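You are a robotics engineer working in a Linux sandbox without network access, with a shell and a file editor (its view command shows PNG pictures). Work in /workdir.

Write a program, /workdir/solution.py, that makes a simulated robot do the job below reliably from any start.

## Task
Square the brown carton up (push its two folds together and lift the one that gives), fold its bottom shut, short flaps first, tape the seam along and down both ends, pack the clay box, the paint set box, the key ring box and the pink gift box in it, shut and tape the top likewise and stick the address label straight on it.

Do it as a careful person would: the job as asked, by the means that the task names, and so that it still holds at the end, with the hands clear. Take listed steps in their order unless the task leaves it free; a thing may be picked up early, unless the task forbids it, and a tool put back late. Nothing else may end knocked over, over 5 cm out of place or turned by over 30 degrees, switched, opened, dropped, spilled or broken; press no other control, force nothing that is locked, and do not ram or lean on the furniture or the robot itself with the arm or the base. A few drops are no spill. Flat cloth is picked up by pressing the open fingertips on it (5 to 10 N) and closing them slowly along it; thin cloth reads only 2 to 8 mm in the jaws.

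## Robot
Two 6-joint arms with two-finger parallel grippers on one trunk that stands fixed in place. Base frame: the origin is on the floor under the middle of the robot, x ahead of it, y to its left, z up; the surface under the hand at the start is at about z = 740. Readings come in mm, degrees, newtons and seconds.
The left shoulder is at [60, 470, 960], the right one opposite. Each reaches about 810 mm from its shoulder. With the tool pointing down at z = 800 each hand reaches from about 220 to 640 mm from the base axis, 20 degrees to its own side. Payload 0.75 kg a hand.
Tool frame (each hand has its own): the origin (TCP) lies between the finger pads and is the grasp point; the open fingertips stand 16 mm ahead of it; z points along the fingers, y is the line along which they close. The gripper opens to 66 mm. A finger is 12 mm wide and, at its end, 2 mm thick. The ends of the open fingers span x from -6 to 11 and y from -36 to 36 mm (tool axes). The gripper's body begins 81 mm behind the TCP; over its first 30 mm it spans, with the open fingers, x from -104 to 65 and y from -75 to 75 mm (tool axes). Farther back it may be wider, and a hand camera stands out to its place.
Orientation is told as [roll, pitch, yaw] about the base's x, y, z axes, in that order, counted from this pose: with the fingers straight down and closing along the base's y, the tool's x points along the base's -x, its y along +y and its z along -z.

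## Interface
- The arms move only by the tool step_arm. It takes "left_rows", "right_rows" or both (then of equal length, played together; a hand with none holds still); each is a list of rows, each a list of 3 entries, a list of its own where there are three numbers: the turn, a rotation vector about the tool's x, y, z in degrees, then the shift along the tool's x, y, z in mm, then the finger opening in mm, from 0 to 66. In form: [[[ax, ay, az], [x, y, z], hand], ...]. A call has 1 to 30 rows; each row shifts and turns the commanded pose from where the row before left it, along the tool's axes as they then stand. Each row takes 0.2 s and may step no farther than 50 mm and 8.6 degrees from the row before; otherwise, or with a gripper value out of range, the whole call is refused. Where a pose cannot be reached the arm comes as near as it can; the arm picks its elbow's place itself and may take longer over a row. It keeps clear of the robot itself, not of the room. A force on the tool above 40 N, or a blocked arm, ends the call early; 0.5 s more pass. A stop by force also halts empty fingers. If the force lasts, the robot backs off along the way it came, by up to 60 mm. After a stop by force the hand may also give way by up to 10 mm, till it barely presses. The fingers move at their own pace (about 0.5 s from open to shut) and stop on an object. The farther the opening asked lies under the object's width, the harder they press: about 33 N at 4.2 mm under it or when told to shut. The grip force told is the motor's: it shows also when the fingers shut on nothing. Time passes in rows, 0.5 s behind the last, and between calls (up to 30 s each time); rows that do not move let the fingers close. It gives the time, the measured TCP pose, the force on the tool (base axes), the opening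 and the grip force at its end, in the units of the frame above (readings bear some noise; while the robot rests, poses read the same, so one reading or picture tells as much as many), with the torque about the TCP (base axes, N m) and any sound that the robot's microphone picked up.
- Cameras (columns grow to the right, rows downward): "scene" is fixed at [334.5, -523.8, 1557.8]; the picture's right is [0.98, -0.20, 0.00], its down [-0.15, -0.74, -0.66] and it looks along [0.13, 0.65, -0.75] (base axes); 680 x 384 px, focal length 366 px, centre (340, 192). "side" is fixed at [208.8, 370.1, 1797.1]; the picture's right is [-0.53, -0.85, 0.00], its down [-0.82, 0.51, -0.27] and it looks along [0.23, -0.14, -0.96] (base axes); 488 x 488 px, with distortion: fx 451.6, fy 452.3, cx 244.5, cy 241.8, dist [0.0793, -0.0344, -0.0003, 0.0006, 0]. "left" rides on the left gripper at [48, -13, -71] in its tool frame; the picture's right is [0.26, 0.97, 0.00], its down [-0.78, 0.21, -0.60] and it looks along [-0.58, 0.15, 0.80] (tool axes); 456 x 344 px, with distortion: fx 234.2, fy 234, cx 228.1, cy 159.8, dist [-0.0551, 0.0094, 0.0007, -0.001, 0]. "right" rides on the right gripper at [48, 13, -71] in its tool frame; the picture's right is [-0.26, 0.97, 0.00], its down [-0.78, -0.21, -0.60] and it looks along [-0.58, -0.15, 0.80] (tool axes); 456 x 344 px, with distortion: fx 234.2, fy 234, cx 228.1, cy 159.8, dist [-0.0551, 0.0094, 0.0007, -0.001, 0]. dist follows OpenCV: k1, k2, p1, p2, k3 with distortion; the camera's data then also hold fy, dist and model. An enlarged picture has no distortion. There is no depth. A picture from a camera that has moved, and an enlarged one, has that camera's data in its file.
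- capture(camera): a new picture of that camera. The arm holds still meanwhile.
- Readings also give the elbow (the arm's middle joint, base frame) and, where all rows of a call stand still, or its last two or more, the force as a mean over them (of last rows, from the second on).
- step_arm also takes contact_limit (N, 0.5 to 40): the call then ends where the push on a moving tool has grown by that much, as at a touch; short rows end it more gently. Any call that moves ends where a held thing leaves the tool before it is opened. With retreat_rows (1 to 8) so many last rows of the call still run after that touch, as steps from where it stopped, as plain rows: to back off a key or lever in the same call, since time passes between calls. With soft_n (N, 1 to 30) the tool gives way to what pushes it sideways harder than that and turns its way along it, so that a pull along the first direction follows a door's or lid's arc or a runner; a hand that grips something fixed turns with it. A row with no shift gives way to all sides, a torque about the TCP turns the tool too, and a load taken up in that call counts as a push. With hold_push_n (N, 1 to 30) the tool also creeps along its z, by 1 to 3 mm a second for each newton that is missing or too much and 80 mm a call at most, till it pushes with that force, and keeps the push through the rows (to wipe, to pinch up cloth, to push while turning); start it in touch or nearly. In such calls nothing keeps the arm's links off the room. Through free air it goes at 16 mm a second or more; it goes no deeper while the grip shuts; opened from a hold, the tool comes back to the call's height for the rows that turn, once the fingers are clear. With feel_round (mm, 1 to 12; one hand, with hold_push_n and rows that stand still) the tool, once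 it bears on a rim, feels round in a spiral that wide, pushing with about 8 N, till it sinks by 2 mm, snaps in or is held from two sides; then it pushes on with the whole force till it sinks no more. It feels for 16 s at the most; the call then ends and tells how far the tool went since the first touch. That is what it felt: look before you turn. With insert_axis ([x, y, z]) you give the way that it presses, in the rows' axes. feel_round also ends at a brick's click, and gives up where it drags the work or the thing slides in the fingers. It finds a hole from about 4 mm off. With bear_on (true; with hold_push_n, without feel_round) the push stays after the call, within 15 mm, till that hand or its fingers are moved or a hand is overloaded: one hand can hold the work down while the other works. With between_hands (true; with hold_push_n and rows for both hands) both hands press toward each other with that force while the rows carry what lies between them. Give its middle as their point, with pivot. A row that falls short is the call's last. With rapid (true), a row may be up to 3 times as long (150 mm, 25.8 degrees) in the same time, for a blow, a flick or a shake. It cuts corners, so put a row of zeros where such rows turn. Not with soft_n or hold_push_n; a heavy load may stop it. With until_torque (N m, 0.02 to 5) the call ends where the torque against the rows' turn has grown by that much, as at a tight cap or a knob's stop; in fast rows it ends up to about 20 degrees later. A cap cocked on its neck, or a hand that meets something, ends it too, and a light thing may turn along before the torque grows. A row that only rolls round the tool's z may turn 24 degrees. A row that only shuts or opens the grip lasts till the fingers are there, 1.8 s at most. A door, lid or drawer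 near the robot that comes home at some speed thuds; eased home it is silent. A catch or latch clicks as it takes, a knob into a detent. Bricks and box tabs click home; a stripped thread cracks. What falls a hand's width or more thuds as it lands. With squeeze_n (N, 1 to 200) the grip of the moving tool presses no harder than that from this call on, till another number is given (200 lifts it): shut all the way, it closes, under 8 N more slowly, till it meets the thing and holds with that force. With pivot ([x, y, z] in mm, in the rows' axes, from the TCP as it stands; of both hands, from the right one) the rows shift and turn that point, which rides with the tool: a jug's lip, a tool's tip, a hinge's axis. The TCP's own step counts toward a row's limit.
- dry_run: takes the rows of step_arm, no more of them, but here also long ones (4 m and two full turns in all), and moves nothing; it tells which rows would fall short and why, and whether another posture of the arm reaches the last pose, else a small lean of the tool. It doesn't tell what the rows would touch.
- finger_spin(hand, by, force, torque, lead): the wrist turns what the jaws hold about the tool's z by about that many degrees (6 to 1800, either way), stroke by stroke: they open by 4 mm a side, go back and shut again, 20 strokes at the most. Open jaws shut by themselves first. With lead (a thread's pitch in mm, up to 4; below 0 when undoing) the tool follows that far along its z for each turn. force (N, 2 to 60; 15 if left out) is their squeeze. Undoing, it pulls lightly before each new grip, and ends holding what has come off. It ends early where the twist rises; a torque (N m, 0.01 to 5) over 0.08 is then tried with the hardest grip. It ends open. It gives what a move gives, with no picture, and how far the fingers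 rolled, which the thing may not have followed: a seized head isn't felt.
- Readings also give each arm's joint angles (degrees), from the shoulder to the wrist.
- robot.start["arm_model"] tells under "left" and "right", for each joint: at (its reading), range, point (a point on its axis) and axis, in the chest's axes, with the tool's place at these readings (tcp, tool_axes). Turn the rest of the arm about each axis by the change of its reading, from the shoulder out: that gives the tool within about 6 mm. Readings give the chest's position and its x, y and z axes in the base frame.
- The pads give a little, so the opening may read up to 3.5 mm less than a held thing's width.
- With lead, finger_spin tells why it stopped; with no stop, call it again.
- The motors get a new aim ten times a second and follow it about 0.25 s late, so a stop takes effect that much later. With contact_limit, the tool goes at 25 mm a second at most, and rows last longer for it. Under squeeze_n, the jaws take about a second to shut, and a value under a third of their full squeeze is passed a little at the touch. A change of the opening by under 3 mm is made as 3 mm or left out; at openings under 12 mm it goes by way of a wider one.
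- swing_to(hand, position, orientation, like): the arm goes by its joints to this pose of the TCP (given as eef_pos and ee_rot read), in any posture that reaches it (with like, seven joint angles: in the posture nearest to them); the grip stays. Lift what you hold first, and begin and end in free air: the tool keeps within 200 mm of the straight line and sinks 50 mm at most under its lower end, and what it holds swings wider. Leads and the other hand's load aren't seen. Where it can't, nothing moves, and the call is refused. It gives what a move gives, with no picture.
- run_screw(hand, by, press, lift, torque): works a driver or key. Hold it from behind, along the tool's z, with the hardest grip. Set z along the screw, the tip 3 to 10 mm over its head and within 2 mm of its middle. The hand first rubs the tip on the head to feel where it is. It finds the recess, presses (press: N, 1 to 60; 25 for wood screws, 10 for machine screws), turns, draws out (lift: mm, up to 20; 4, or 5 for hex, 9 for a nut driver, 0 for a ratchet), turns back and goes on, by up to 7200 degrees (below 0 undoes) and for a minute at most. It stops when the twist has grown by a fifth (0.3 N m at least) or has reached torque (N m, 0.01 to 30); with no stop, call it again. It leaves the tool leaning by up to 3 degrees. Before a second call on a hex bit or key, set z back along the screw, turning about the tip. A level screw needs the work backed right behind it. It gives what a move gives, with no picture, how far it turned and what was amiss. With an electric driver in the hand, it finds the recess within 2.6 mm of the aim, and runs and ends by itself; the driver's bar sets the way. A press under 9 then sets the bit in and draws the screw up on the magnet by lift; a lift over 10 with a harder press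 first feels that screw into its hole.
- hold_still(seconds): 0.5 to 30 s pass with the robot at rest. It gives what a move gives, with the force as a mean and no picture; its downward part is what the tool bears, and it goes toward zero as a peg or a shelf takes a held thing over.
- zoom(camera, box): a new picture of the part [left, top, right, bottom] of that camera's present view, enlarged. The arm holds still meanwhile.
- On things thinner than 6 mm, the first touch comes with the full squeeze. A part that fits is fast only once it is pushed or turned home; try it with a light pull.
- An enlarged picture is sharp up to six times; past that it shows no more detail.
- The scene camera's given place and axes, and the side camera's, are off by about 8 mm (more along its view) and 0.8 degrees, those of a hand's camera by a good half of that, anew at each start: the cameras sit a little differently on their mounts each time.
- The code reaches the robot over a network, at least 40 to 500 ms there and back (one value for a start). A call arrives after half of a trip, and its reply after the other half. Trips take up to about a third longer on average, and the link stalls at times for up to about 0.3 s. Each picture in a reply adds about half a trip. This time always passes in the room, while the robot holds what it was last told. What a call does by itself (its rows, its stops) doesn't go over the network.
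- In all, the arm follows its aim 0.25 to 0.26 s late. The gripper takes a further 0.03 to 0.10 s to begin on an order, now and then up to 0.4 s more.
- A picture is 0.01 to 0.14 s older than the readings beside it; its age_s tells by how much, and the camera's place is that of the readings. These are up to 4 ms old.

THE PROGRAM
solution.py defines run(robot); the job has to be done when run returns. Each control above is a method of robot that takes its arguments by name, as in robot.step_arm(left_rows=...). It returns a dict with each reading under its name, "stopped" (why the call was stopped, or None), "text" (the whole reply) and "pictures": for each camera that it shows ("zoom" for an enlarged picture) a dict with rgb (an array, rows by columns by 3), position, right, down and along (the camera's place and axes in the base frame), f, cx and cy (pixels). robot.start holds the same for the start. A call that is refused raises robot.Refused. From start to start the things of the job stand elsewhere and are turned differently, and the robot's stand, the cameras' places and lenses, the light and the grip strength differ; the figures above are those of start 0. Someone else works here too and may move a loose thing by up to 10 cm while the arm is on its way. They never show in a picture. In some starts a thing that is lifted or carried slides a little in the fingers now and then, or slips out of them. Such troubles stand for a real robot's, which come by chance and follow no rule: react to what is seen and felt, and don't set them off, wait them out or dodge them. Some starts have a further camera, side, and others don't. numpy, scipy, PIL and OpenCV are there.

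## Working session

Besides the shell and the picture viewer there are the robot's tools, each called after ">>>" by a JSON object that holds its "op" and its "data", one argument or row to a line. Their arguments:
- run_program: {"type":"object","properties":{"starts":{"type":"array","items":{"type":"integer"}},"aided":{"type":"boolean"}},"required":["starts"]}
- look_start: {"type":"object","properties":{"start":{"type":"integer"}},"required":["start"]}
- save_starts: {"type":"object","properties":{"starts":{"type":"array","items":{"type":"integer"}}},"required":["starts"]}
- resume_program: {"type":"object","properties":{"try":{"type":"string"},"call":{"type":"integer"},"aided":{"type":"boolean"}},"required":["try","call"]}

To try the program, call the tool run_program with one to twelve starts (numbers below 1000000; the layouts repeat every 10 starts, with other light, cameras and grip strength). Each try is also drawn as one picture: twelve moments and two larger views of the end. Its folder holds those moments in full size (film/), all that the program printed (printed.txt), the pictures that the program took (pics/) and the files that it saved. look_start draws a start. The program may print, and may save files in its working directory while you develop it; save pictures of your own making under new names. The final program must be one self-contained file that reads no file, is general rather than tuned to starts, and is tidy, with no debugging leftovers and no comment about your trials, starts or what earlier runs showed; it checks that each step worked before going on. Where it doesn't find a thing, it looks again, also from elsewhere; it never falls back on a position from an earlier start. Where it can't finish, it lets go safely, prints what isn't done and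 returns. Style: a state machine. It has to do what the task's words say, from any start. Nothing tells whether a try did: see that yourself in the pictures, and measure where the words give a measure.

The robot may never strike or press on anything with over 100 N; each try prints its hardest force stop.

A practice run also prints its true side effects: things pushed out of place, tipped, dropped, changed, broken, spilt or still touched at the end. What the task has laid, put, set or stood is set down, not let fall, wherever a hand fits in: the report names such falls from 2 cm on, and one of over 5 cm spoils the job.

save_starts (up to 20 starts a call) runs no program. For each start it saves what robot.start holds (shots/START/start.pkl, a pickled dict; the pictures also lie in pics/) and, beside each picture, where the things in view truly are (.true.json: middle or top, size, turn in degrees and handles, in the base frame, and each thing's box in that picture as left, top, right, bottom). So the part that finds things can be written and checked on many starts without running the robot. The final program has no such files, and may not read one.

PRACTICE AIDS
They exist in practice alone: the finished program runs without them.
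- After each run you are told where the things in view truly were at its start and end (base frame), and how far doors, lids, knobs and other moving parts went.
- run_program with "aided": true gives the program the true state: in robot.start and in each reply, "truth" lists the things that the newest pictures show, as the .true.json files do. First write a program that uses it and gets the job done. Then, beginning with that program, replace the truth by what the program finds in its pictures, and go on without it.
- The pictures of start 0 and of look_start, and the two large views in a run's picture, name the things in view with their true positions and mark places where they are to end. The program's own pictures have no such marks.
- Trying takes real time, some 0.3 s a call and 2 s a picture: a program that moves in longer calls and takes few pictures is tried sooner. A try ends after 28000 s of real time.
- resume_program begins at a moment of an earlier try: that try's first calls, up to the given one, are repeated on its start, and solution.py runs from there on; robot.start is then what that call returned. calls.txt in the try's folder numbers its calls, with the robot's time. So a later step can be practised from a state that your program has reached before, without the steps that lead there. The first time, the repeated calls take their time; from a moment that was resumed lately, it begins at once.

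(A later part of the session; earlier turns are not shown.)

>>> {"op": "run_program", "data": {
  "starts": [0,2,3,5,6,8],
  "aided": true
}}

```text
start 0: the program ran to its end; ended at 339 s after 161 calls; force stops 0; side effects: none; picture: runs/090_start0/film.png
truly, at the start (base frame, mm): brown carton middle [430.0, 100.0, 742.0], turned -90.0 degrees; clay box middle [522.0, 544.0, 765.0], turned 9.0 degrees; brown carton inside top [385.0, 100.0, 818.0], turned -90.0 degrees; paint set box middle [530.0, 464.0, 763.0], turned 2.0 degrees; key ring box middle [538.0, 385.0, 761.0], turned 12.0 degrees; pink gift box middle [545.0, 305.0, 767.0], turned -1.0 degrees; address label middle [469.0, -250.0, 815.0], turned -90.0 degrees; brown carton back bottom flap middle [341.0, -50.0, 751.0], turned to 0.0 degrees (shut 90.0, open 0.0); brown carton left bottom flap middle [345.0, 135.0, 748.0], turned to 0.0 degrees (shut 90.0, open 0.0); brown carton back wall middle [430.0, -50.0, 751.0], turned to 178.0 degrees (shut 90.0, open 0.0); brown carton front bottom flap middle [341.0, 100.0, 742.0], turned to 0.0 degrees (shut 90.0, open 0.0); brown carton left wall middle [430.0, 135.0, 748.0], turned to 2.0 degrees (shut 90.0, open 0.0); order ware board middle [529.0, 424.0, 744.0], turned 6.0 degrees; brown carton left top flap middle [515.0, 135.0, 748.0], turned to 0.0 degrees (shut 90.0, open 0.0); brown carton back top flap middle [519.0, -50.0, 751.0], turned to 0.0 degrees (shut 90.0, open 0.0); brown carton front top flap middle [519.0, 100.0, 742.0], turned to 0.0 degrees (shut 90.0, open 0.0)
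truly, at the end (base frame, mm): brown carton middle [398.0, 2.0, 742.0], turned -90.0 degrees; clay box middle [522.0, 544.0, 765.0], turned 9.0 degrees; brown carton inside top [354.0, 2.0, 818.0], turned -90.0 degrees; paint set box middle [530.0, 464.0, 763.0], turned 2.0 degrees; key ring box middle [538.0, 385.0, 761.0], turned 12.0 degrees; pink gift box middle [545.0, 305.0, 767.0], turned -1.0 degrees; address label middle [476.0, -283.0, 815.0], turned -84.0 degrees; brown carton back wall middle [398.0, -42.0, 889.0], turned to 107.2 degrees (shut 90.0, open 0.0); brown carton right wall middle [398.0, -132.0, 815.0], turned to 72.8 degrees (shut 90.0, open 0.0); brown carton back bottom flap middle [309.0, -42.0, 889.0], turned to 0.2 degrees (shut 90.0, open 0.0); brown carton right bottom flap middle [313.0, -131.0, 815.0], turned to -0.0 degrees (shut 90.0, open 0.0); brown carton left wall middle [399.0, 92.0, 816.0], turned to 72.8 degrees (shut 90.0, open 0.0); brown carton back top flap middle [487.0, -42.0, 889.0], turned to 0.1 degrees (shut 90.0, open 0.0); brown carton right top flap middle [483.0, -132.0, 815.0], turned to 0.0 degrees (shut 90.0, open 0.0); brown carton left bottom flap middle [314.0, 92.0, 816.0], turned to 0.0 degrees (shut 90.0, open 0.0); brown carton left top flap middle [484.0, 92.0, 816.0], turned to 0.0 degrees (shut 90.0, open 0.0)
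truly, parts that move: brown carton back bottom flap turns from 90 (shut) to 0 (open) degrees: 0 at the start, 0 to 0.2 on the way, 0.2 at the end; brown carton left bottom flap turns from 90 (shut) to 0 (open) degrees: 0 at the start, 0 to 0 on the way, 0 at the end; brown carton back wall turns from 90 (shut) to 0 (open) degrees: 178 at the start, 72.4 to 178 on the way, 107.2 at the end; brown carton front bottom flap turns from 90 (shut) to 0 (open) degrees: 0 at the start, 0 to 0.1 on the way, 0.1 at the end; brown carton left wall turns from 90 (shut) to 0 (open) degrees: 2 at the start, 2 to 107.6 on the way, 72.8 at the end; brown carton left top flap turns from 90 (shut) to 0 (open) degrees: 0 at the start, 0 to 0 on the way, 0 at the end; brown carton back top flap turns from 90 (shut) to 0 (open) degrees: 0 at the start, 0 to 0.1 on the way, 0.1 at the end; brown carton front top flap turns from 90 (shut) to 0 (open) degrees: 0 at the start, 0 to 0.1 on the way, 0.1 at the end
ended in slide

start 2: the program ran to its end; ended at 195 s after 95 calls; force stops 0; side effects: none; picture: runs/090_start2/film.png
truly, at the start (base frame, mm): brown carton middle [448.0, 87.0, 742.0], turned -97.0 degrees; clay box middle [449.0, 291.0, 765.0], turned 175.0 degrees; brown carton inside top [404.0, 92.0, 818.0], turned -97.0 degrees; paint set box middle [460.0, 370.0, 763.0], turned 168.0 degrees; key ring box middle [471.0, 449.0, 761.0], turned 178.0 degrees; pink gift box middle [482.0, 528.0, 767.0], turned 165.0 degrees; address label middle [481.0, -255.0, 815.0], turned -96.0 degrees; brown carton back bottom flap middle [342.0, -51.0, 751.0], turned to 0.0 degrees (shut 90.0, open 0.0); brown carton front bottom flap middle [360.0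, 98.0, 742.0], turned to 0.0 degrees (shut 90.0, open 0.0); brown carton back wall middle [430.0, -62.0, 751.0], turned to 178.0 degrees (shut 90.0, open 0.0); brown carton left bottom flap middle [368.0, 132.0, 748.0], turned to 0.0 degrees (shut 90.0, open 0.0); brown carton left wall middle [452.0, 122.0, 748.0], turned to 2.0 degrees (shut 90.0, open 0.0); order ware board middle [471.0, 409.0, 744.0], turned 172.0 degrees; brown carton back top flap middle [518.0, -73.0, 751.0], turned to 0.0 degrees (shut 90.0, open 0.0); brown carton front top flap middle [536.0, 76.0, 742.0], turned to 0.0 degrees (shut 90.0, open 0.0); brown carton left top flap middle [537.0, 111.0, 748.0], turned to 0.0 degrees (shut 90.0, open 0.0)
truly, at the end (base frame, mm): brown carton middle [365.0, 85.0, 742.0], turned -89.0 degrees; clay box middle [449.0, 291.0, 765.0], turned 175.0 degrees; brown carton inside top [320.0, 85.0, 818.0], turned -89.0 degrees; paint set box middle [460.0, 370.0, 763.0], turned 168.0 degrees; key ring box middle [471.0, 449.0, 761.0], turned 178.0 degrees; pink gift box middle [482.0, 528.0, 767.0], turned 165.0 degrees; address label middle [481.0, -255.0, 815.0], turned -96.0 degrees; label feeder middle [507.0, -258.0, 777.0], turned -96.0 degrees; brown carton left wall middle [364.0, 121.0, 748.0], turned to 2.0 degrees (shut 90.0, open 0.0); brown carton left top flap middle [449.0, 122.0, 748.0], turned to 0.0 degrees (shut 90.0, open 0.0); brown carton right top flap middle [452.0, -98.0, 744.0], turned to 0.0 degrees (shut 90.0, open 0.0); brown carton back wall middle [367.0, -64.0, 751.0], turned to 178.0 degrees (shut 90.0, open 0.0); brown carton back top flap middle [456.0, -63.0, 751.0], turned to 0.0 degrees (shut 90.0, open 0.0);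 brown carton left bottom flap middle [279.0, 119.0, 748.0], turned to 0.0 degrees (shut 90.0, open 0.0); brown carton right bottom flap middle [282.0, -101.0, 744.0], turned to 0.0 degrees (shut 90.0, open 0.0); brown carton front top flap middle [453.0, 87.0, 742.0], turned to 0.1 degrees (shut 90.0, open 0.0)
truly, parts that move: brown carton back bottom flap turns from 90 (shut) to 0 (open) degrees: 0 at the start, 0 to 0 on the way, 0 at the end; brown carton front bottom flap turns from 90 (shut) to 0 (open) degrees: 0 at the start, 0 to 0.1 on the way, 0.1 at the end; brown carton back wall turns from 90 (shut) to 0 (open) degrees: 178 at the start, 178 to 178 on the way, 178 at the end; brown carton left bottom flap turns from 90 (shut) to 0 (open) degrees: 0 at the start, 0 to 0 on the way, 0 at the end; brown carton left wall turns from 90 (shut) to 0 (open) degrees: 2 at the start, 2 to 2 on the way, 2 at the end; brown carton back top flap turns from 90 (shut) to 0 (open) degrees: 0 at the start, 0 to 0 on the way, 0 at the end; brown carton front top flap turns from 90 (shut) to 0 (open) degrees: 0 at the start, 0 to 0.1 on the way, 0.1 at the end; brown carton left top flap turns from 90 (shut) to 0 (open) degrees: 0 at the start, 0 to 0 on the way, 0 at the end
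FAILED slide Trouble('the carton is not to be seen')
ended in slide

start 3: the program ran to its end; ended at 171 s after 95 calls; force stops 0; side effects: none; picture: runs/090_start3/film.png
truly, at the start (base frame, mm): brown carton middle [460.0, 105.0, 742.0], turned -106.0 degrees; clay box middle [467.0, 301.0, 765.0], turned -167.0 degrees; brown carton inside top [417.0, 117.0, 818.0], turned -106.0 degrees; paint set box middle [453.0, 380.0, 763.0], turned -174.0 degrees; key ring box middle [439.0, 458.0, 761.0], turned -164.0 degrees; pink gift box middle [425.0, 537.0, 767.0], turned -177.0 degrees; address label middle [423.0, -260.0, 815.0], turned -94.0 degrees; red tape gun middle [457.0, -412.0, 769.0], turned -2.0 degrees; order ware board middle [451.0, 420.0, 744.0], turned -170.0 degrees; orange t-shirt middle [694.0, -658.0, 772.0], its own corners (two of the hem, then the upper outer ends) [[689.0, -579.0, 741.0], [698.0, -651.0, 741.0], [596.0, -708.0, 741.0], [771.0, -604.0, 741.0]], the middle of its top edge [672.0, -742.0, 745.0], 21% lying open; label feeder middle [449.0, -262.0, 777.0], turned -94.0 degrees; brown carton left bottom flap middle [387.0, 162.0, 748.0], turned to 0.0 degrees (shut 90.0, open 0.0); brown carton front bottom flap middle [374.0, 129.0, 742.0], turned to 0.0 degrees (shut 90.0, open 0.0); brown carton left wall middle [469.0, 139.0, 748.0], turned to 2.0 degrees (shut 90.0, open 0.0); door lever middle [89.0, 671.0, 1021.0], turned to -0.0 degrees (shut 0.0, open 40.0)
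truly, at the end (base frame, mm): brown carton middle [366.0, 122.0, 742.0], turned -90.0 degrees; clay box middle [467.0, 301.0, 765.0], turned -167.0 degrees; brown carton inside top [321.0, 122.0, 818.0], turned -90.0 degrees; paint set box middle [453.0, 380.0, 763.0], turned -174.0 degrees; key ring box middle [439.0, 458.0, 761.0], turned -164.0 degrees; pink gift box middle [425.0, 537.0, 767.0], turned -177.0 degrees; address label middle [423.0, -260.0, 815.0], turned -94.0 degrees; label feeder middle [449.0, -262.0, 777.0], turned -94.0 degrees; brown carton left wall middle [366.0, 157.0, 748.0], turned to 2.0 degrees (shut 90.0, open 0.0); brown carton left top flap middle [451.0, 157.0, 748.0], turned to 0.0 degrees (shut 90.0, open 0.0); brown carton right top flap middle [451.0, -63.0, 744.0], turned to 0.0 degrees (shut 90.0, open 0.0); brown carton back wall middle [366.0, -28.0, 751.0], turned to 178.0 degrees (shut 90.0, open 0.0); brown carton back top flap middle [455.0, -28.0, 751.0], turned to 0.0 degrees (shut 90.0, open 0.0); brown carton left bottom flap middle [281.0, 156.0, 748.0], turned to 0.0 degrees (shut 90.0, open 0.0); brown carton right bottom flap middle [282.0, -64.0, 744.0], turned to 0.0 degrees (shut 90.0, open 0.0); brown carton front top flap middle [455.0, 122.0, 742.0], turned to 0.1 degrees (shut 90.0, open 0.0)
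truly, parts that move: brown carton left bottom flap turns from 90 (shut) to 0 (open) degrees: 0 at the start, 0 to 0 on the way, 0 at the end; brown carton front bottom flap turns from 90 (shut) to 0 (open) degrees: 0 at the start, 0 to 0.1 on the way, 0.1 at the end; brown carton left wall turns from 90 (shut) to 0 (open) degrees: 2 at the start, 2 to 2 on the way, 2 at the end; door lever turns from 0 (shut) to 40 (open) degrees: -0 at the start, -0 to -0 on the way, -0 at the end; brown carton back bottom flap turns from 90 (shut) to 0 (open) degrees: 0 at the start, 0 to 0 on the way, 0 at the end; brown carton left top flap turns from 90 (shut) to 0 (open) degrees: 0 at the start, 0 to 0 on the way, 0 at the end; brown carton front top flap turns from 90 (shut) to 0 (open) degrees: 0 at the start, 0 to 0.1 on the way, 0.1 at the end; brown carton back wall turns from 90 (shut) to 0 (open) degrees: 178 at the start, 178 to 178 on the way, 178 at the end
FAILED slide Trouble('the carton is not to be seen')
ended in slide

start 5: the program ran to its end; ended at 166 s after 95 calls; force stops 0; side effects: none; picture: runs/090_start5/film.png
truly, at the start (base frame, mm): brown carton middle [480.0, 100.0, 742.0], turned -90.0 degrees; clay box middle [461.0, 574.0, 765.0], turned 0.0 degrees; brown carton inside top [435.0, 100.0, 818.0], turned -90.0 degrees; paint set box middle [458.0, 494.0, 763.0], turned -7.0 degrees; key ring box middle [454.0, 414.0, 761.0], turned 3.0 degrees; pink gift box middle [451.0, 334.0, 767.0], turned -10.0 degrees; address label middle [519.0, -250.0, 815.0], turned -90.0 degrees; brown carton back bottom flap middle [391.0, -50.0, 751.0], turned to 0.0 degrees (shut 90.0, open 0.0); order ware board middle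 [451.0, 454.0, 744.0], turned -3.0 degrees; brown carton back wall middle [480.0, -50.0, 751.0], turned to 178.0 degrees (shut 90.0, open 0.0); brown carton front bottom flap middle [391.0, 100.0, 742.0], turned to 0.0 degrees (shut 90.0, open 0.0); brown carton left bottom flap middle [395.0, 135.0, 748.0], turned to 0.0 degrees (shut 90.0, open 0.0); brown carton left wall middle [480.0, 135.0, 748.0], turned to 2.0 degrees (shut 90.0, open 0.0); door lever middle [139.0, 671.0, 1021.0], turned to -0.0 degrees (shut 0.0, open 40.0); brown carton back top flap middle [569.0, -50.0, 751.0], turned to 0.0 degrees (shut 90.0, open 0.0); brown carton right top flap middle [565.0, -85.0, 744.0], turned to -0.0 degrees (shut 90.0, open 0.0)
truly, at the end (base frame, mm): brown carton middle [411.0, 100.0, 742.0], turned -90.0 degrees; clay box middle [461.0, 574.0, 765.0], turned 0.0 degrees; brown carton inside top [367.0, 100.0, 818.0], turned -90.0 degrees; paint set box middle [458.0, 494.0, 763.0], turned -7.0 degrees; key ring box middle [454.0, 414.0, 761.0], turned 3.0 degrees; pink gift box middle [451.0, 334.0, 767.0], turned -10.0 degrees; address label middle [519.0, -250.0, 815.0], turned -90.0 degrees; label feeder middle [545.0, -250.0, 777.0], turned -90.0 degrees; brown carton left wall middle [412.0, 135.0, 748.0], turned to 2.0 degrees (shut 90.0, open 0.0); brown carton left top flap middle [497.0, 135.0, 748.0], turned to 0.0 degrees (shut 90.0, open 0.0); brown carton right top flap middle [495.0, -86.0, 744.0], turned to 0.0 degrees (shut 90.0, open 0.0); brown carton back wall middle [411.0, -50.0, 751.0], turned to 178.0 degrees (shut 90.0, open 0.0); brown carton back top flap middle [499.0, -50.0, 751.0], turned to 0.0 degrees (shut 90.0, open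 0.0); brown carton left bottom flap middle [327.0, 136.0, 748.0], turned to 0.0 degrees (shut 90.0, open 0.0); brown carton front top flap middle [500.0, 99.0, 742.0], turned to 0.1 degrees (shut 90.0, open 0.0); brown carton right bottom flap middle [325.0, -85.0, 744.0], turned to 0.0 degrees (shut 90.0, open 0.0)
truly, parts that move: brown carton back bottom flap turns from 90 (shut) to 0 (open) degrees: 0 at the start, 0 to 0 on the way, 0 at the end; brown carton back wall turns from 90 (shut) to 0 (open) degrees: 178 at the start, 178 to 178 on the way, 178 at the end; brown carton front bottom flap turns from 90 (shut) to 0 (open) degrees: 0 at the start, 0 to 0.1 on the way, 0.1 at the end; brown carton left bottom flap turns from 90 (shut) to 0 (open) degrees: 0 at the start, 0 to 0 on the way, 0 at the end; brown carton left wall turns from 90 (shut) to 0 (open) degrees: 2 at the start, 2 to 2 on the way, 2 at the end; door lever turns from 0 (shut) to 40 (open) degrees: -0 at the start, -0 to -0 on the way, -0 at the end; brown carton back top flap turns from 90 (shut) to 0 (open) degrees: 0 at the start, 0 to 0 on the way, 0 at the end; brown carton right top flap turns from 90 (shut) to 0 (open) degrees: -0 at the start, -0 to -0 on the way, 0 at the end
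FAILED slide Trouble('the carton is not to be seen')
ended in slide

start 6: the program ran to its end; ended at 162 s after 95 calls; force stops 0; side effects: none; picture: runs/090_start6/film.png
truly, at the start (base frame, mm): brown carton middle [430.0, 100.0, 742.0], turned -90.0 degrees; clay box middle [434.0, 284.0, 765.0], turned 179.0 degrees; brown carton inside top [385.0, 100.0, 818.0], turned -90.0 degrees; paint set box middle [439.0, 364.0, 763.0], turned 172.0 degrees; key ring box middle [445.0, 444.0, 761.0], turned -178.0 degrees; pink gift box middle [451.0, 524.0, 767.0], turned 169.0 degrees; address label middle [469.0, -250.0, 815.0], turned -90.0 degrees; brown carton back bottom flap middle [341.0, -50.0, 751.0], turned to 0.0 degrees (shut 90.0, open 0.0); brown carton front bottom flap middle [341.0, 100.0, 742.0], turned to 0.0 degrees (shut 90.0, open 0.0); brown carton back wall middle [430.0, -50.0, 751.0], turned to 178.0 degrees (shut 90.0, open 0.0); brown carton left bottom flap middle [345.0, 135.0, 748.0], turned to 0.0 degrees (shut 90.0, open 0.0); brown carton left wall middle [430.0, 135.0, 748.0], turned to 2.0 degrees (shut 90.0, open 0.0); brown carton back top flap middle [519.0, -50.0, 751.0], turned to 0.0 degrees (shut 90.0, open 0.0); brown carton front top flap middle [519.0, 100.0, 742.0], turned to 0.0 degrees (shut 90.0, open 0.0); order ware board middle [447.0, 404.0, 744.0], turned 176.0 degrees; brown carton left top flap middle [515.0, 135.0, 748.0], turned to 0.0 degrees (shut 90.0, open 0.0)
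truly, at the end (base frame, mm): brown carton middle [352.0, 90.0, 742.0], turned -89.0 degrees; clay box middle [434.0, 284.0, 765.0], turned 179.0 degrees; brown carton inside top [307.0, 90.0, 818.0], turned -89.0 degrees; paint set box middle [439.0, 364.0, 763.0], turned 172.0 degrees; key ring box middle [445.0, 444.0, 761.0], turned -178.0 degrees; pink gift box middle [451.0, 524.0, 767.0], turned 169.0 degrees; address label middle [469.0, -250.0, 815.0], turned -90.0 degrees; label feeder middle [495.0, -250.0, 777.0], turned -90.0 degrees; brown carton left wall middle [352.0, 125.0, 748.0], turned to 2.0 degrees (shut 90.0, open 0.0); brown carton left top flap middle [437.0, 126.0, 748.0], turned to 0.0 degrees (shut 90.0, open 0.0); brown carton right top flap middle [439.0, -94.0, 744.0], turned to -0.0 degrees (shut 90.0, open 0.0); brown carton back wall middle [353.0, -60.0, 751.0], turned to 178.0 degrees (shut 90.0, open 0.0); brown carton back top flap middle [442.0, -59.0, 751.0], turned to 0.0 degrees (shut 90.0, open 0.0); brown carton left bottom flap middle [267.0, 124.0, 748.0], turned to 0.0 degrees (shut 90.0, open 0.0); brown carton right bottom flap middle [269.0, -96.0, 744.0], turned to -0.0 degrees (shut 90.0, open 0.0); brown carton front top flap middle [441.0, 91.0, 742.0], turned to 0.1 degrees (shut 90.0, open 0.0)
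truly, parts that move: brown carton back bottom flap turns from 90 (shut) to 0 (open) degrees: 0 at the start, 0 to 0 on the way, 0 at the end; brown carton front bottom flap turns from 90 (shut) to 0 (open) degrees: 0 at the start, 0 to 0.1 on the way, 0.1 at the end; brown carton back wall turns from 90 (shut) to 0 (open) degrees: 178 at the start, 178 to 178 on the way, 178 at the end; brown carton left bottom flap turns from 90 (shut) to 0 (open) degrees: 0 at the start, 0 to 0 on the way, 0 at the end; brown carton left wall turns from 90 (shut) to 0 (open) degrees: 2 at the start, 2 to 2 on the way, 2 at the end; brown carton back top flap turns from 90 (shut) to 0 (open) degrees: 0 at the start, 0 to 0 on the way, 0 at the end; brown carton front top flap turns from 90 (shut) to 0 (open) degrees: 0 at the start, 0 to 0.1 on the way, 0.1 at the end; brown carton left top flap turns from 90 (shut) to 0 (open) degrees: 0 at the start, 0 to 0 on the way, 0 at the end
FAILED slide Trouble('the carton is not to be seen')
ended in slide

start 8: the program ran to its end; ended at 178 s after 94 calls; force stops 1, the hardest at 40 N; side effects: carton back is still touched; carton left is still touched; picture: runs/090_start8/film.png
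truly, at the start (base frame, mm): brown carton middle [380.0, 100.0, 742.0], turned -90.0 degrees; clay box middle [382.0, 293.0, 765.0], turned 176.0 degrees; brown carton inside top [335.0, 100.0, 818.0], turned -90.0 degrees; paint set box middle [392.0, 372.0, 763.0], turned 169.0 degrees; key ring box middle [402.0, 451.0, 761.0], turned 179.0 degrees; pink gift box middle [412.0, 531.0, 767.0], turned 166.0 degrees; address label middle [419.0, -250.0, 815.0], turned -90.0 degrees; brown carton back bottom flap middle [291.0, -50.0, 751.0], turned to 0.0 degrees (shut 90.0, open 0.0); brown carton front bottom flap middle [291.0, 100.0, 742.0], turned to 0.0 degrees (shut 90.0, open 0.0); brown carton back wall middle [380.0, -50.0, 751.0], turned to 178.0 degrees (shut 90.0, open 0.0); brown carton left bottom flap middle [295.0, 135.0, 748.0], turned to 0.0 degrees (shut 90.0, open 0.0); brown carton left wall middle [380.0, 135.0, 748.0], turned to 2.0 degrees (shut 90.0, open 0.0); brown carton back top flap middle [469.0, -50.0, 751.0], turned to 0.0 degrees (shut 90.0, open 0.0); brown carton front top flap middle [469.0, 100.0, 742.0], turned to 0.0 degrees (shut 90.0, open 0.0); brown carton left top flap middle [465.0, 135.0, 748.0], turned to 0.0 degrees (shut 90.0, open 0.0); order ware board middle [402.0, 411.0, 744.0], turned 173.0 degrees
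truly, at the end (base frame, mm): brown carton middle [411.0, 38.0, 777.0], turned -91.0 degrees; clay box middle [382.0, 293.0, 765.0], turned 176.0 degrees; brown carton inside top [367.0, 64.0, 850.0], turned -91.0 degrees; paint set box middle [392.0, 372.0, 763.0], turned 169.0 degrees; key ring box middle [402.0, 451.0, 761.0], turned 179.0 degrees; pink gift box middle [412.0, 531.0, 767.0], turned 166.0 degrees; address label middle [419.0, -250.0, 815.0], turned -90.0 degrees; brown carton left wall middle [412.0, 73.0, 772.0], turned to 2.1 degrees (shut 90.0, open 0.0); brown carton right wall middle [406.0, -136.0, 841.0], turned to 2.1 degrees (shut 90.0, open 0.0); brown carton left bottom flap middle [327.0, 75.0, 772.0], turned to 0.0 degrees (shut 90.0, open 0.0); brown carton right bottom flap middle [321.0, -134.0, 840.0], turned to -0.0 degrees (shut 90.0, open 0.0); brown carton back wall middle [407.0, -101.0, 835.0], turned to 177.9 degrees (shut 90.0, open 0.0); brown carton back bottom flap middle [318.0, -99.0, 835.0], turned to 0.0 degrees (shut 90.0, open 0.0); brown carton front bottom flap middle [322.0, 40.0, 777.0], turned to 0.1 degrees (shut 90.0, open 0.0); brown carton left top flap middle [497.0, 71.0, 772.0], turned to 0.0 degrees (shut 90.0, open 0.0); brown carton right top flap middle [491.0, -138.0, 840.0], turned to -0.0 degrees (shut 90.0, open 0.0)
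truly, parts that move: brown carton back bottom flap turns from 90 (shut) to 0 (open) degrees: 0 at the start, 0 to 0 on the way, 0 at the end; brown carton front bottom flap turns from 90 (shut) to 0 (open) degrees: 0 at the start, 0 to 0.1 on the way, 0.1 at the end; brown carton back wall turns from 90 (shut) to 0 (open) degrees: 178 at the start, 177.9 to 178 on the way, 177.9 at the end; brown carton left bottom flap turns from 90 (shut) to 0 (open) degrees: 0 at the start, 0 to 0 on the way, 0 at the end; brown carton left wall turns from 90 (shut) to 0 (open) degrees: 2 at the start, 2 to 2.1 on the way, 2.1 at the end; brown carton back top flap turns from 90 (shut) to 0 (open) degrees: 0 at the start, 0 to 0 on the way, 0 at the end; brown carton front top flap turns from 90 (shut) to 0 (open) degrees: 0 at the start, 0 to 0.1 on the way, 0.1 at the end; brown carton left top flap turns from 90 (shut) to 0 (open) degrees: 0 at the start, 0 to 0 on the way, 0 at the end
FAILED square Stopped('stopped in row 20 (left hand): the force on the tool passed its limit at 40 N (th
ended in square
```

```bash
cd /workdir; cat dev/l.sh; cut -c1-230 runs/090_start0/log.txt | head -120
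```

```text
#!/bin/bash
d=$(ls -d /workdir/runs/* | sort -V | tail -1); [ -n "$RUN" ] && d=$(ls -d /workdir/runs/${RUN}_*); cat $d/log.txt | cut -c1-${W:-260}
0 STATE calibrate t 0
6    fit 2 [424.4 102.8  90.1   2. ] doubt [0.4 0.6 0.2 0. ] share 0.58 250
46    fit 20 [430.3  99.8  90.2  -1.5  -0.   -0.1   4.1   0.7] doubt [3.3 3.2 0.3 0.3] share 0.97 2885
46 STATE survey t 99.7
53    fit 3 [520.4 544.7   9.7 744.6] doubt [0.4 0.4 0.5 0.8] share 0.82 196
53    note clay box [520.4 544.7   9.7 744.6] [522.0, 544.0, 765.0] 9.0
53    fit 3 [529.  466.6   1.8 746.2] doubt [0.4 0.3 0.4 0.7] share 0.97 200
53    note paint set box [529.  466.6   1.8 746.2] [530.0, 464.0, 763.0] 2.0
53    fit 3 [543.2 305.7  87.4 748.9] doubt [1.  0.5 1.4 2.7] share 0.88 43
55    fit 4 [544.4 305.9  86.4 747.4] doubt [0.6 0.4 1.1 2.2] share 0.90 93
55    note pink gift box [544.4 305.9  86.4 747.4] [545.0, 305.0, 767.0] -1.0
55    fit 3 [535.2 386.6   9.8 749.2] doubt [0.7 0.5 0.9 1.5] share 0.79 98
55    note key ring box [535.2 386.6   9.8 749.2] [538.0, 385.0, 761.0] 12.0
55    fit 3 [528.  426.1  95.8 734. ] doubt [0.1 0.3 0.1 0.4] share 0.86 458
55    note board [528.  426.1  95.8 734. ] [529.0, 424.0, 744.0] 6.0
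63    fit 3 [ 470.1 -251.     0.5  813.4] doubt [0.2 0.2 0.3 0.5] share 0.99 322
63    note address label [ 470.1 -251.     0.5  813.4] [469.0, -250.0, 815.0] -90.0
63    fit 3 [ 601.7 -454.1    0.4  767. ] doubt [0.3 0.5 0.1 0.5] share 0.97 332
63    note tape gun [ 601.7 -454.1    0.4  767. ] [455.0, -405.0, 769.0] 0.0
64 STATE slide t 136.7
70    fit 4 [430.3 100.2  90.1   2.4   0.    0.    0.    0. ] doubt [0.1 0.2 0.1 0.1] share 0.99 611
70    truth C[430.0, 100.0, 742.0] y-90.0 t0 lw=2 Bw=178
73   L1220 l e[-0.6  0.8  1.1] o65.6 F[-1  2 15] q[79 57] r e[-1.1 -1.4  2.1] o65.3 F[-3 -3 14] q[64 65]
74   L1221 l e[ 2.2 -0.9  1.5] o66.0 F[-4  4 10] q[77 57] r e[11.2 -6.8  1.8] o66.0 F[12  8  3] q[70 61]
75   L1222 l e[-0.6  1.9 -3. ] o66.0 F[ 1  0 -6] q[77 64] r e[-0.8 -1.3 -2.8] o66.0 F[ 1  2 -6] q[69 68]
75 STATE slide t 159.6
81    fit 4 [431.4  98.4  87.2   2.5   0.    0.    0.    0. ] doubt [0.1 0.2 0.1 0.2] share 0.98 564
81    truth C[431.0, 98.0, 742.0] y-93.0 t0 fbf=0 lw=2 Bw=178 ftf=0
84   L1220 l e[-0.9  1.7  0.6] o65.6 F[-4  3 15] q[78 57] r e[-0.8 -1.8  1.7] o65.6 F[-4 -3 13] q[67 63]
85   L1221 l e[ 1.  -0.1  1. ] o66.0 F[-5  5 10] q[77 57] r e[ 9.3 -4.8  2.3] o66.0 F[11  8  2] q[71 61]
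86   L1222 l e[-0.4  1.9 -2.9] o66.0 F[ 0 -1 -6] q[76 65] r e[-0.8 -1.3 -2.5] o66.0 F[ 1  1 -6] q[70 68]
86 STATE slide t 180.7
92    fit 4 [431.1  96.6  84.4   2.4   0.    0.    0.    0. ] doubt [0.2 0.2 0.1 0.2] share 0.97 549
92    truth C[431.0, 97.0, 742.0] y-96.0 t0 fbf=0 Bw=178 lw=2 ftf=0
92 STATE square t 186.0
95   L1231 l e[-1.5  1.3 -1.1] o0.0 F[-2  0  3] q[110  38] r e[-0.3 -0.7  0. ] o66.0 F[0 2 4] q[102  37]
96   L1232 l e[-1.4  1.1 -1.7] o0.0 F[-4  2  4] q[110  38]
97   L1232 l e[ 0.1  0.6 -0.1] o0.0 F[ 4 -2 -6] q[110  38] r e[0.8 0.2 0.2] o66.0 F[-6 -5  2] q[102  37]
98   L1233 l e[-0.4  0.2  1.2] o0.0 F[-7  2  4] q[110  37] r e[ 0.5 -0.  -0.2] o66.0 F[-5 -3  4] q[102  35]
99   L1234 l e[-0.4  0.2 -0.6] o0.0 F[-6  3  4] q[110  37]
100   L1235 l e[ 0.3 -1.2 -1.2] o0.0 F[ 4  9 -3] q[109  36] r e[1.8 1.3 1.5] o66.0 F[ -6 -13   0] q[100  36]
101   L1236 l e[ 1.4  0.4 -1.4] o0.0 F[ 2 10 -2] q[109  36] r e[ 2.4 -1.8 -0.2] o66.0 F[ 8 -3 -3] q[104  36]
103   L1239 l e[5.5 8.5 0.6] o0.0 F[-4 13 12] q[116  33] r e[ -5.6  -0.8 -13.4] o66.0 F[-6 -6  1] q[101  41]
104   L1240 l e[ 1.7 -1.2  0.6] o0.0 F[ 8 -5 -5] q[125  49]
105   L1241 r e[ -4.7  -0.2 -14.2] o66.0 F[ 8  8 -4] q[101  40]
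106   L1242 r e[0.9 0.5 1.2] o66.0 F[ 8  5 -3] q[111  43]
107   L1243 r e[0.3 0.5 1.1] o66.0 F[ 5  3 -4] q[112  51]
107 STATE slide t 230.2
113    fit 4 [406.5  34.2  94.3   3.    0.    0.    0.    0. ] doubt [0.1 0.2 0.1 0.2] share 0.97 753
113    truth Bbf=0 Bw=178 lw=2 fbf=0 Btf=0 ftf=0
116   L1220 l e[-0.5 -0.6  1.5] o64.9 F[-4  6 16] q[67 63] r e[ 0.2 -1.5  1.3] o65.6 F[-5 -5 15] q[83 55]
117   L1221 l e[ 3.7 -2.4  1.2] o66.0 F[  8 -10   2] q[88 52] r e[ 9.2 -6.9  2.4] o65.6 F[-1 -6  8] q[83 55]
118   L1222 l e[-0.7  0.2 -2.2] o66.0 F[ 0  0 -6] q[87 59] r e[ 0.4 -0.2 -0.8] o66.0 F[ 1  1 -7] q[82 62]
118 STATE slide t 253.4
124    fit 4 [366.3  64.   98.    2.4   0.    0.    0.    0. ] doubt [0.2 0.2 0.1 0.2] share 0.74 469
124    truth C[366.0, 64.0, 742.0] y-82.0 t0 Bbf=0 lw=2 fbf=0 Bw=178 ftf=0 Btf=0
127   L1220 l e[ 0.5 -1.1  1.6] o64.9 F[ 0  0 18] q[85 53] r e[-0.8 -0.6  1.5] o65.6 F[-4 -4 14] q[83 55]
128   L1221 l e[-0.7 -7.4  1.1] o66.0 F[  6 -10   2] q[87 51] r e[10.6 -7.7  1.6] o66.0 F[9 5 4] q[84 54]
129   L1222 l e[-0.5 -1.5 -2.2] o66.0 F[ 0  0 -7] q[86 60] r e[ 0.4  0.  -0.5] o66.0 F[ 1  2 -6] q[82 62]
129 STATE slide t 274.6
135    fit 4 [366.8  76.2  94.5   2.1   0.    0.    0.    0. ] doubt [0.2 0.2 0.1 0.2] share 0.60 349
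141    fit 8 [366.9  75.9  94.5   2.    0.    0.    0.    0. ] doubt [0.2 0.1 0.1 0.1] share 0.65 819
141    truth C[366.0, 76.0, 742.0] y-86.0 t0 Bbf=0 fbf=0 Bw=178 lw=2 Btf=0 ftf=0
141 STATE square t 288.4
144   L1231 l e[ 0.6  1.1 -2. ] o0.0 F[-1  0  4] q[126  24] r e[0.6 0.3 0.5] o66.0 F[0 1 4] q[105  38]
145   L1232 l e[ 0.3  0.  -0.3] o0.0 F[ 2 -2 -7] q[126  24]
146   L1233 l e[-0.9 -0.6 -0.2] o0.0 F[-4  3  6] q[125  23] r e[0.3 0.2 0.8] o66.0 F[1 2 5] q[106  37]
147   L1234 l e[ 1.1 -0.8 -0.5] o0.0 F[ 1 -1  3] q[125  23] r e[-0.5  0.5  0.5] o66.0 F[2 1 4] q[106  37]
148   L1234 l e[ 0.9 -0.4  0.8] o0.0 F[ 5 -5 -8] q[126  23] r e[-0.8  0.3 -0.2] o66.0 F[2 1 4] q[106  37]
149   L1234 l e[-0.   0.6 -1. ] o0.0 F[ 0 -1  3] q[126  23] r e[-0.5  0.4 -0.2] o66.0 F[0 2 4] q[106  37]
150   L1235 l e[ 0.2 -0.9 -0.8] o0.0 F[ 0  8 -1] q[125  23] r e[0.  2.  0.2] o66.0 F[ 2 -9  0] q[105  37]
151   L1236 l e[ 0.6 -1.3 -0. ] o0.0 F[-1  9 -1] q[125  23] r e[-1.6  1.6  0.2] o66.0 F[ 9 -2 -4] q[107  40]
153   L1239 l e[ 8.7 12.3 -2. ] o0.0 F[ 0 11  5] q[113  33] r e[ 6.2 -8.3  0.7] o65.3 F[ -8 -15  16] q[98 43]
154   L1240 l e[ 0.1  0.  -1.2] o0.0 F[ 7 -3 -5] q[122  51]
155   L1241 r e[-5.1  3.4 -4.3] o65.3 F[6 7 2] q[98 42]
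156   L1242 r e[0.8 1.6 7.3] o65.6 F[5 5 2] q[108  45]
157   L1243 r e[-0.2 -0.6 -0.5] o66.0 F[ 6  4 -3] q[109  53]
157 STATE slide t 336.6
158 END C[398.0, 2.0, 742.0] y-90.0 t0 clay box[522.0, 544.0, 765.0] y9.0 t0 paint set[530.0, 464.0, 763.0] y2.0 t0 key ring [538.0, 385.0, 761.0] y12.0 t0 pink gift[545.0, 305.0, 767.0] y-1.0 t0 address l[476.0, -283.0, 815.0] y-
159 END C[398.0, 2.0, 742.0] y-90.0 t0 clay box[522.0, 544.0, 765.0] y9.0 t0 paint set[530.0, 464.0, 763.0] y2.0 t0 key ring [538.0, 385.0, 761.0] y12.0 t0 pink gift[545.0, 305.0, 767.0] y-1.0 t0 address l[476.0, -283.0, 815.0] y-
```

```bash
cd /workdir; for s in 8 6; do echo == $s; sed -n '/STATE slide/,$p' runs/090_start$s/log.txt | cut -c1-200; done; grep -h "fit\|truth" runs/090_start[235]/log.txt | tail -0; ls runs/090_start0 runs/090_start0/film
```

```text
== 8
62 STATE slide t 124.7
68    fit 4 [386.1 102.   90.2   2.1   0.    0.    0.    0. ] doubt [0.1 0.1 0.1 0.1] share 0.98 649
68    truth Bw=178 lw=2
71   L1220 l e[-1.5 -0.7  0.9] o65.9 F[ 0  0 12] q[90 51] r e[-0.7 -0.6  3.4] o65.1 F[-5 -6 17] q[76 58]
72   L1221 l e[7.3 2.7 1.3] o65.9 F[10 -8  3] q[92 50] r e[5.3 1.7 3. ] o65.6 F[10 11  3] q[82 55]
73   L1222 l e[ 0.1  1.1 -2.6] o65.9 F[ 0  1 -6] q[90 59] r e[ 1.5 -0.8 -1.5] o65.9 F[ 3  2 -6] q[80 63]
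73 STATE slide t 145.0
79    fit 4 [375.8  94.4  89.3   2.1   0.    0.    0.    0. ] doubt [0.1 0.1 0.1 0.1] share 0.99 658
79    truth fbf=0 lw=2 Bw=178 ftf=0
79 STATE square t 149.8
82   L1231 l e[-0.5 -1.  -1.9] o0.0 F[2 0 4] q[126  29] r e[ 0.5  0.5 -0.1] o65.9 F[2 2 3] q[109  35]
83   L1232 l e[ 0.7 -0.7 -0.1] o0.0 F[ 4 -2 -7] q[126  29]
84   L1233 l e[-1.5  0.8  0.1] o0.0 F[-4  2  4] q[126  28] r e[ 0.5 -0.5  0.2] o65.9 F[2 2 3] q[110  33]
85   L1234 l e[ 2.2 -1.1  0.5] o0.0 F[1 0 2] q[126  28]
86   L1234 l e[-1.1  0.6 -0.7] o0.0 F[-4  1  3] q[126  28] r e[ 0.5 -0.5 -0.7] o65.9 F[1 2 3] q[110  32]
87   L1234 l e[0.1 0.6 1.5] o0.0 F[ 3 -1 -7] q[126  28] r e[ 0.7 -0.1 -0.2] o65.9 F[ 4  4 -7] q[110  32]
88   L1235 l e[-1.  -1.2  1.9] o0.0 F[-4  9  0] q[125  28] r e[-1.1  1.9  0.2] o65.9 F[ -3 -11   0] q[109  33]
89   L1236 l e[ 0.  -0.3  2.1] o0.0 F[-3 11  2] q[125  28] r e[ 4.2 -2.4 -0.7] o65.9 F[ 7 -5 -6] q[112  34]
90 !! step_arm Stopped stopped in row 20 (left hand): the force on the tool passed its limit at 40 N (the readings are from after the stop); the commanded pose is now the measured one [('l', array([38
90   L1239 l e[0. 0. 0.] o0.0 F[ 4 -1  2] q[111  28] r e[0. 0. 0.] o65.9 F[4 1 0] q[117  44]
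90 FAILED square Stopped('stopped in row 20 (left hand): the force on the tool passed its limit at 40 N (the readings are from after the stop); the commanded pose is now the measured one') 
91 END clay box[382.0, 293.0, 765.0] y176.0 t0 paint set[392.0, 372.0, 763.0] y169.0 t0 key ring [402.0, 451.0, 761.0] y179.0 t0 pink gift[412.0, 531.0, 767.0] y166.0 t0 address l[419.0, -250.0, 815.0
92 END clay box[382.0, 293.0, 765.0] y176.0 t0 paint set[392.0, 372.0, 763.0] y169.0 t0 key ring [402.0, 451.0, 761.0] y179.0 t0 pink gift[412.0, 531.0, 767.0] y166.0 t0 address l[419.0, -250.0, 815.0
== 6
62 STATE slide t 112.5
68    fit 4 [427.5 102.2  89.9   2.6   0.    0.    0.    0. ] doubt [0.1 0.2 0.1 0.2] share 0.97 618
68    truth lw=2 Bw=178
71   L1220 l e[0.3 1.5 0.3] o65.4 F[ 0  1 14] q[80 56] r e[-0.8  1.   3.2] o65.4 F[-3 -3 16] q[66 63]
72   L1221 l e[6.2 0.8 0.9] o66.0 F[ 8 -9  1] q[95 48] r e[ 5.7 -0.7  3. ] o66.0 F[8 9 3] q[87 52]
73   L1222 l e[ 0.5  1.8 -2.3] o66.0 F[ 0  1 -6] q[94 57] r e[-1.1 -0.2 -1.2] o66.0 F[ 1  2 -6] q[86 60]
73 STATE slide t 133.5
79    fit 4 [350.2  92.3  90.7   1.9   0.    0.    0.    0. ] doubt [0.2 0.2 0.1 0.2] share 0.59 329
85    fit 8 [350.3  92.4  90.7   1.8   0.    0.    0.    0. ] doubt [0.2 0.1 0.1 0.1] share 0.61 769
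91    fit 12 [350.2  92.4  90.7   2.    0.    0.    0.    0. ] doubt [0.1 0.1 0.1 0.1] share 0.58 1077
91    truth C[352.0, 90.0, 742.0] y-89.0 t0 lw=2 Bw=178 ftf=0
91 FAILED slide Trouble('the carton is not to be seen') 
92 END C[352.0, 90.0, 742.0] y-89.0 t0 clay box[434.0, 284.0, 765.0] y179.0 t0 paint set[439.0, 364.0, 763.0] y172.0 t0 key ring [445.0, 444.0, 761.0] y-178.0 t0 pink gift[451.0, 524.0, 767.0] y169.0 
93 END C[352.0, 90.0, 742.0] y-89.0 t0 clay box[434.0, 284.0, 765.0] y179.0 t0 paint set[439.0, 364.0, 763.0] y172.0 t0 key ring [445.0, 444.0, 761.0] y-178.0 t0 pink gift[451.0, 524.0, 767.0] y169.0 
runs/090_start0:
calls.txt
ck_107_slide_230.2.pkl
ck_118_slide_253.4.pkl
ck_129_slide_274.6.pkl
ck_141_square_288.4.pkl
ck_46_survey_99.7.pkl
ck_64_slide_136.7.pkl
ck_75_slide_159.6.pkl
ck_86_slide_180.7.pkl
ck_92_square_186.0.pkl
film
film.png
log.txt
pics
printed.txt
solution.py
start.pkl
views.pkl

runs/090_start0/film:
00_0s.png
01_16s.png
02_39s.png
03_60s.png
04_84s.png
05_106s.png
06_139s.png
07_172s.png
08_203s.png
09_243s.png
10_302s.png
11_339s.png
```

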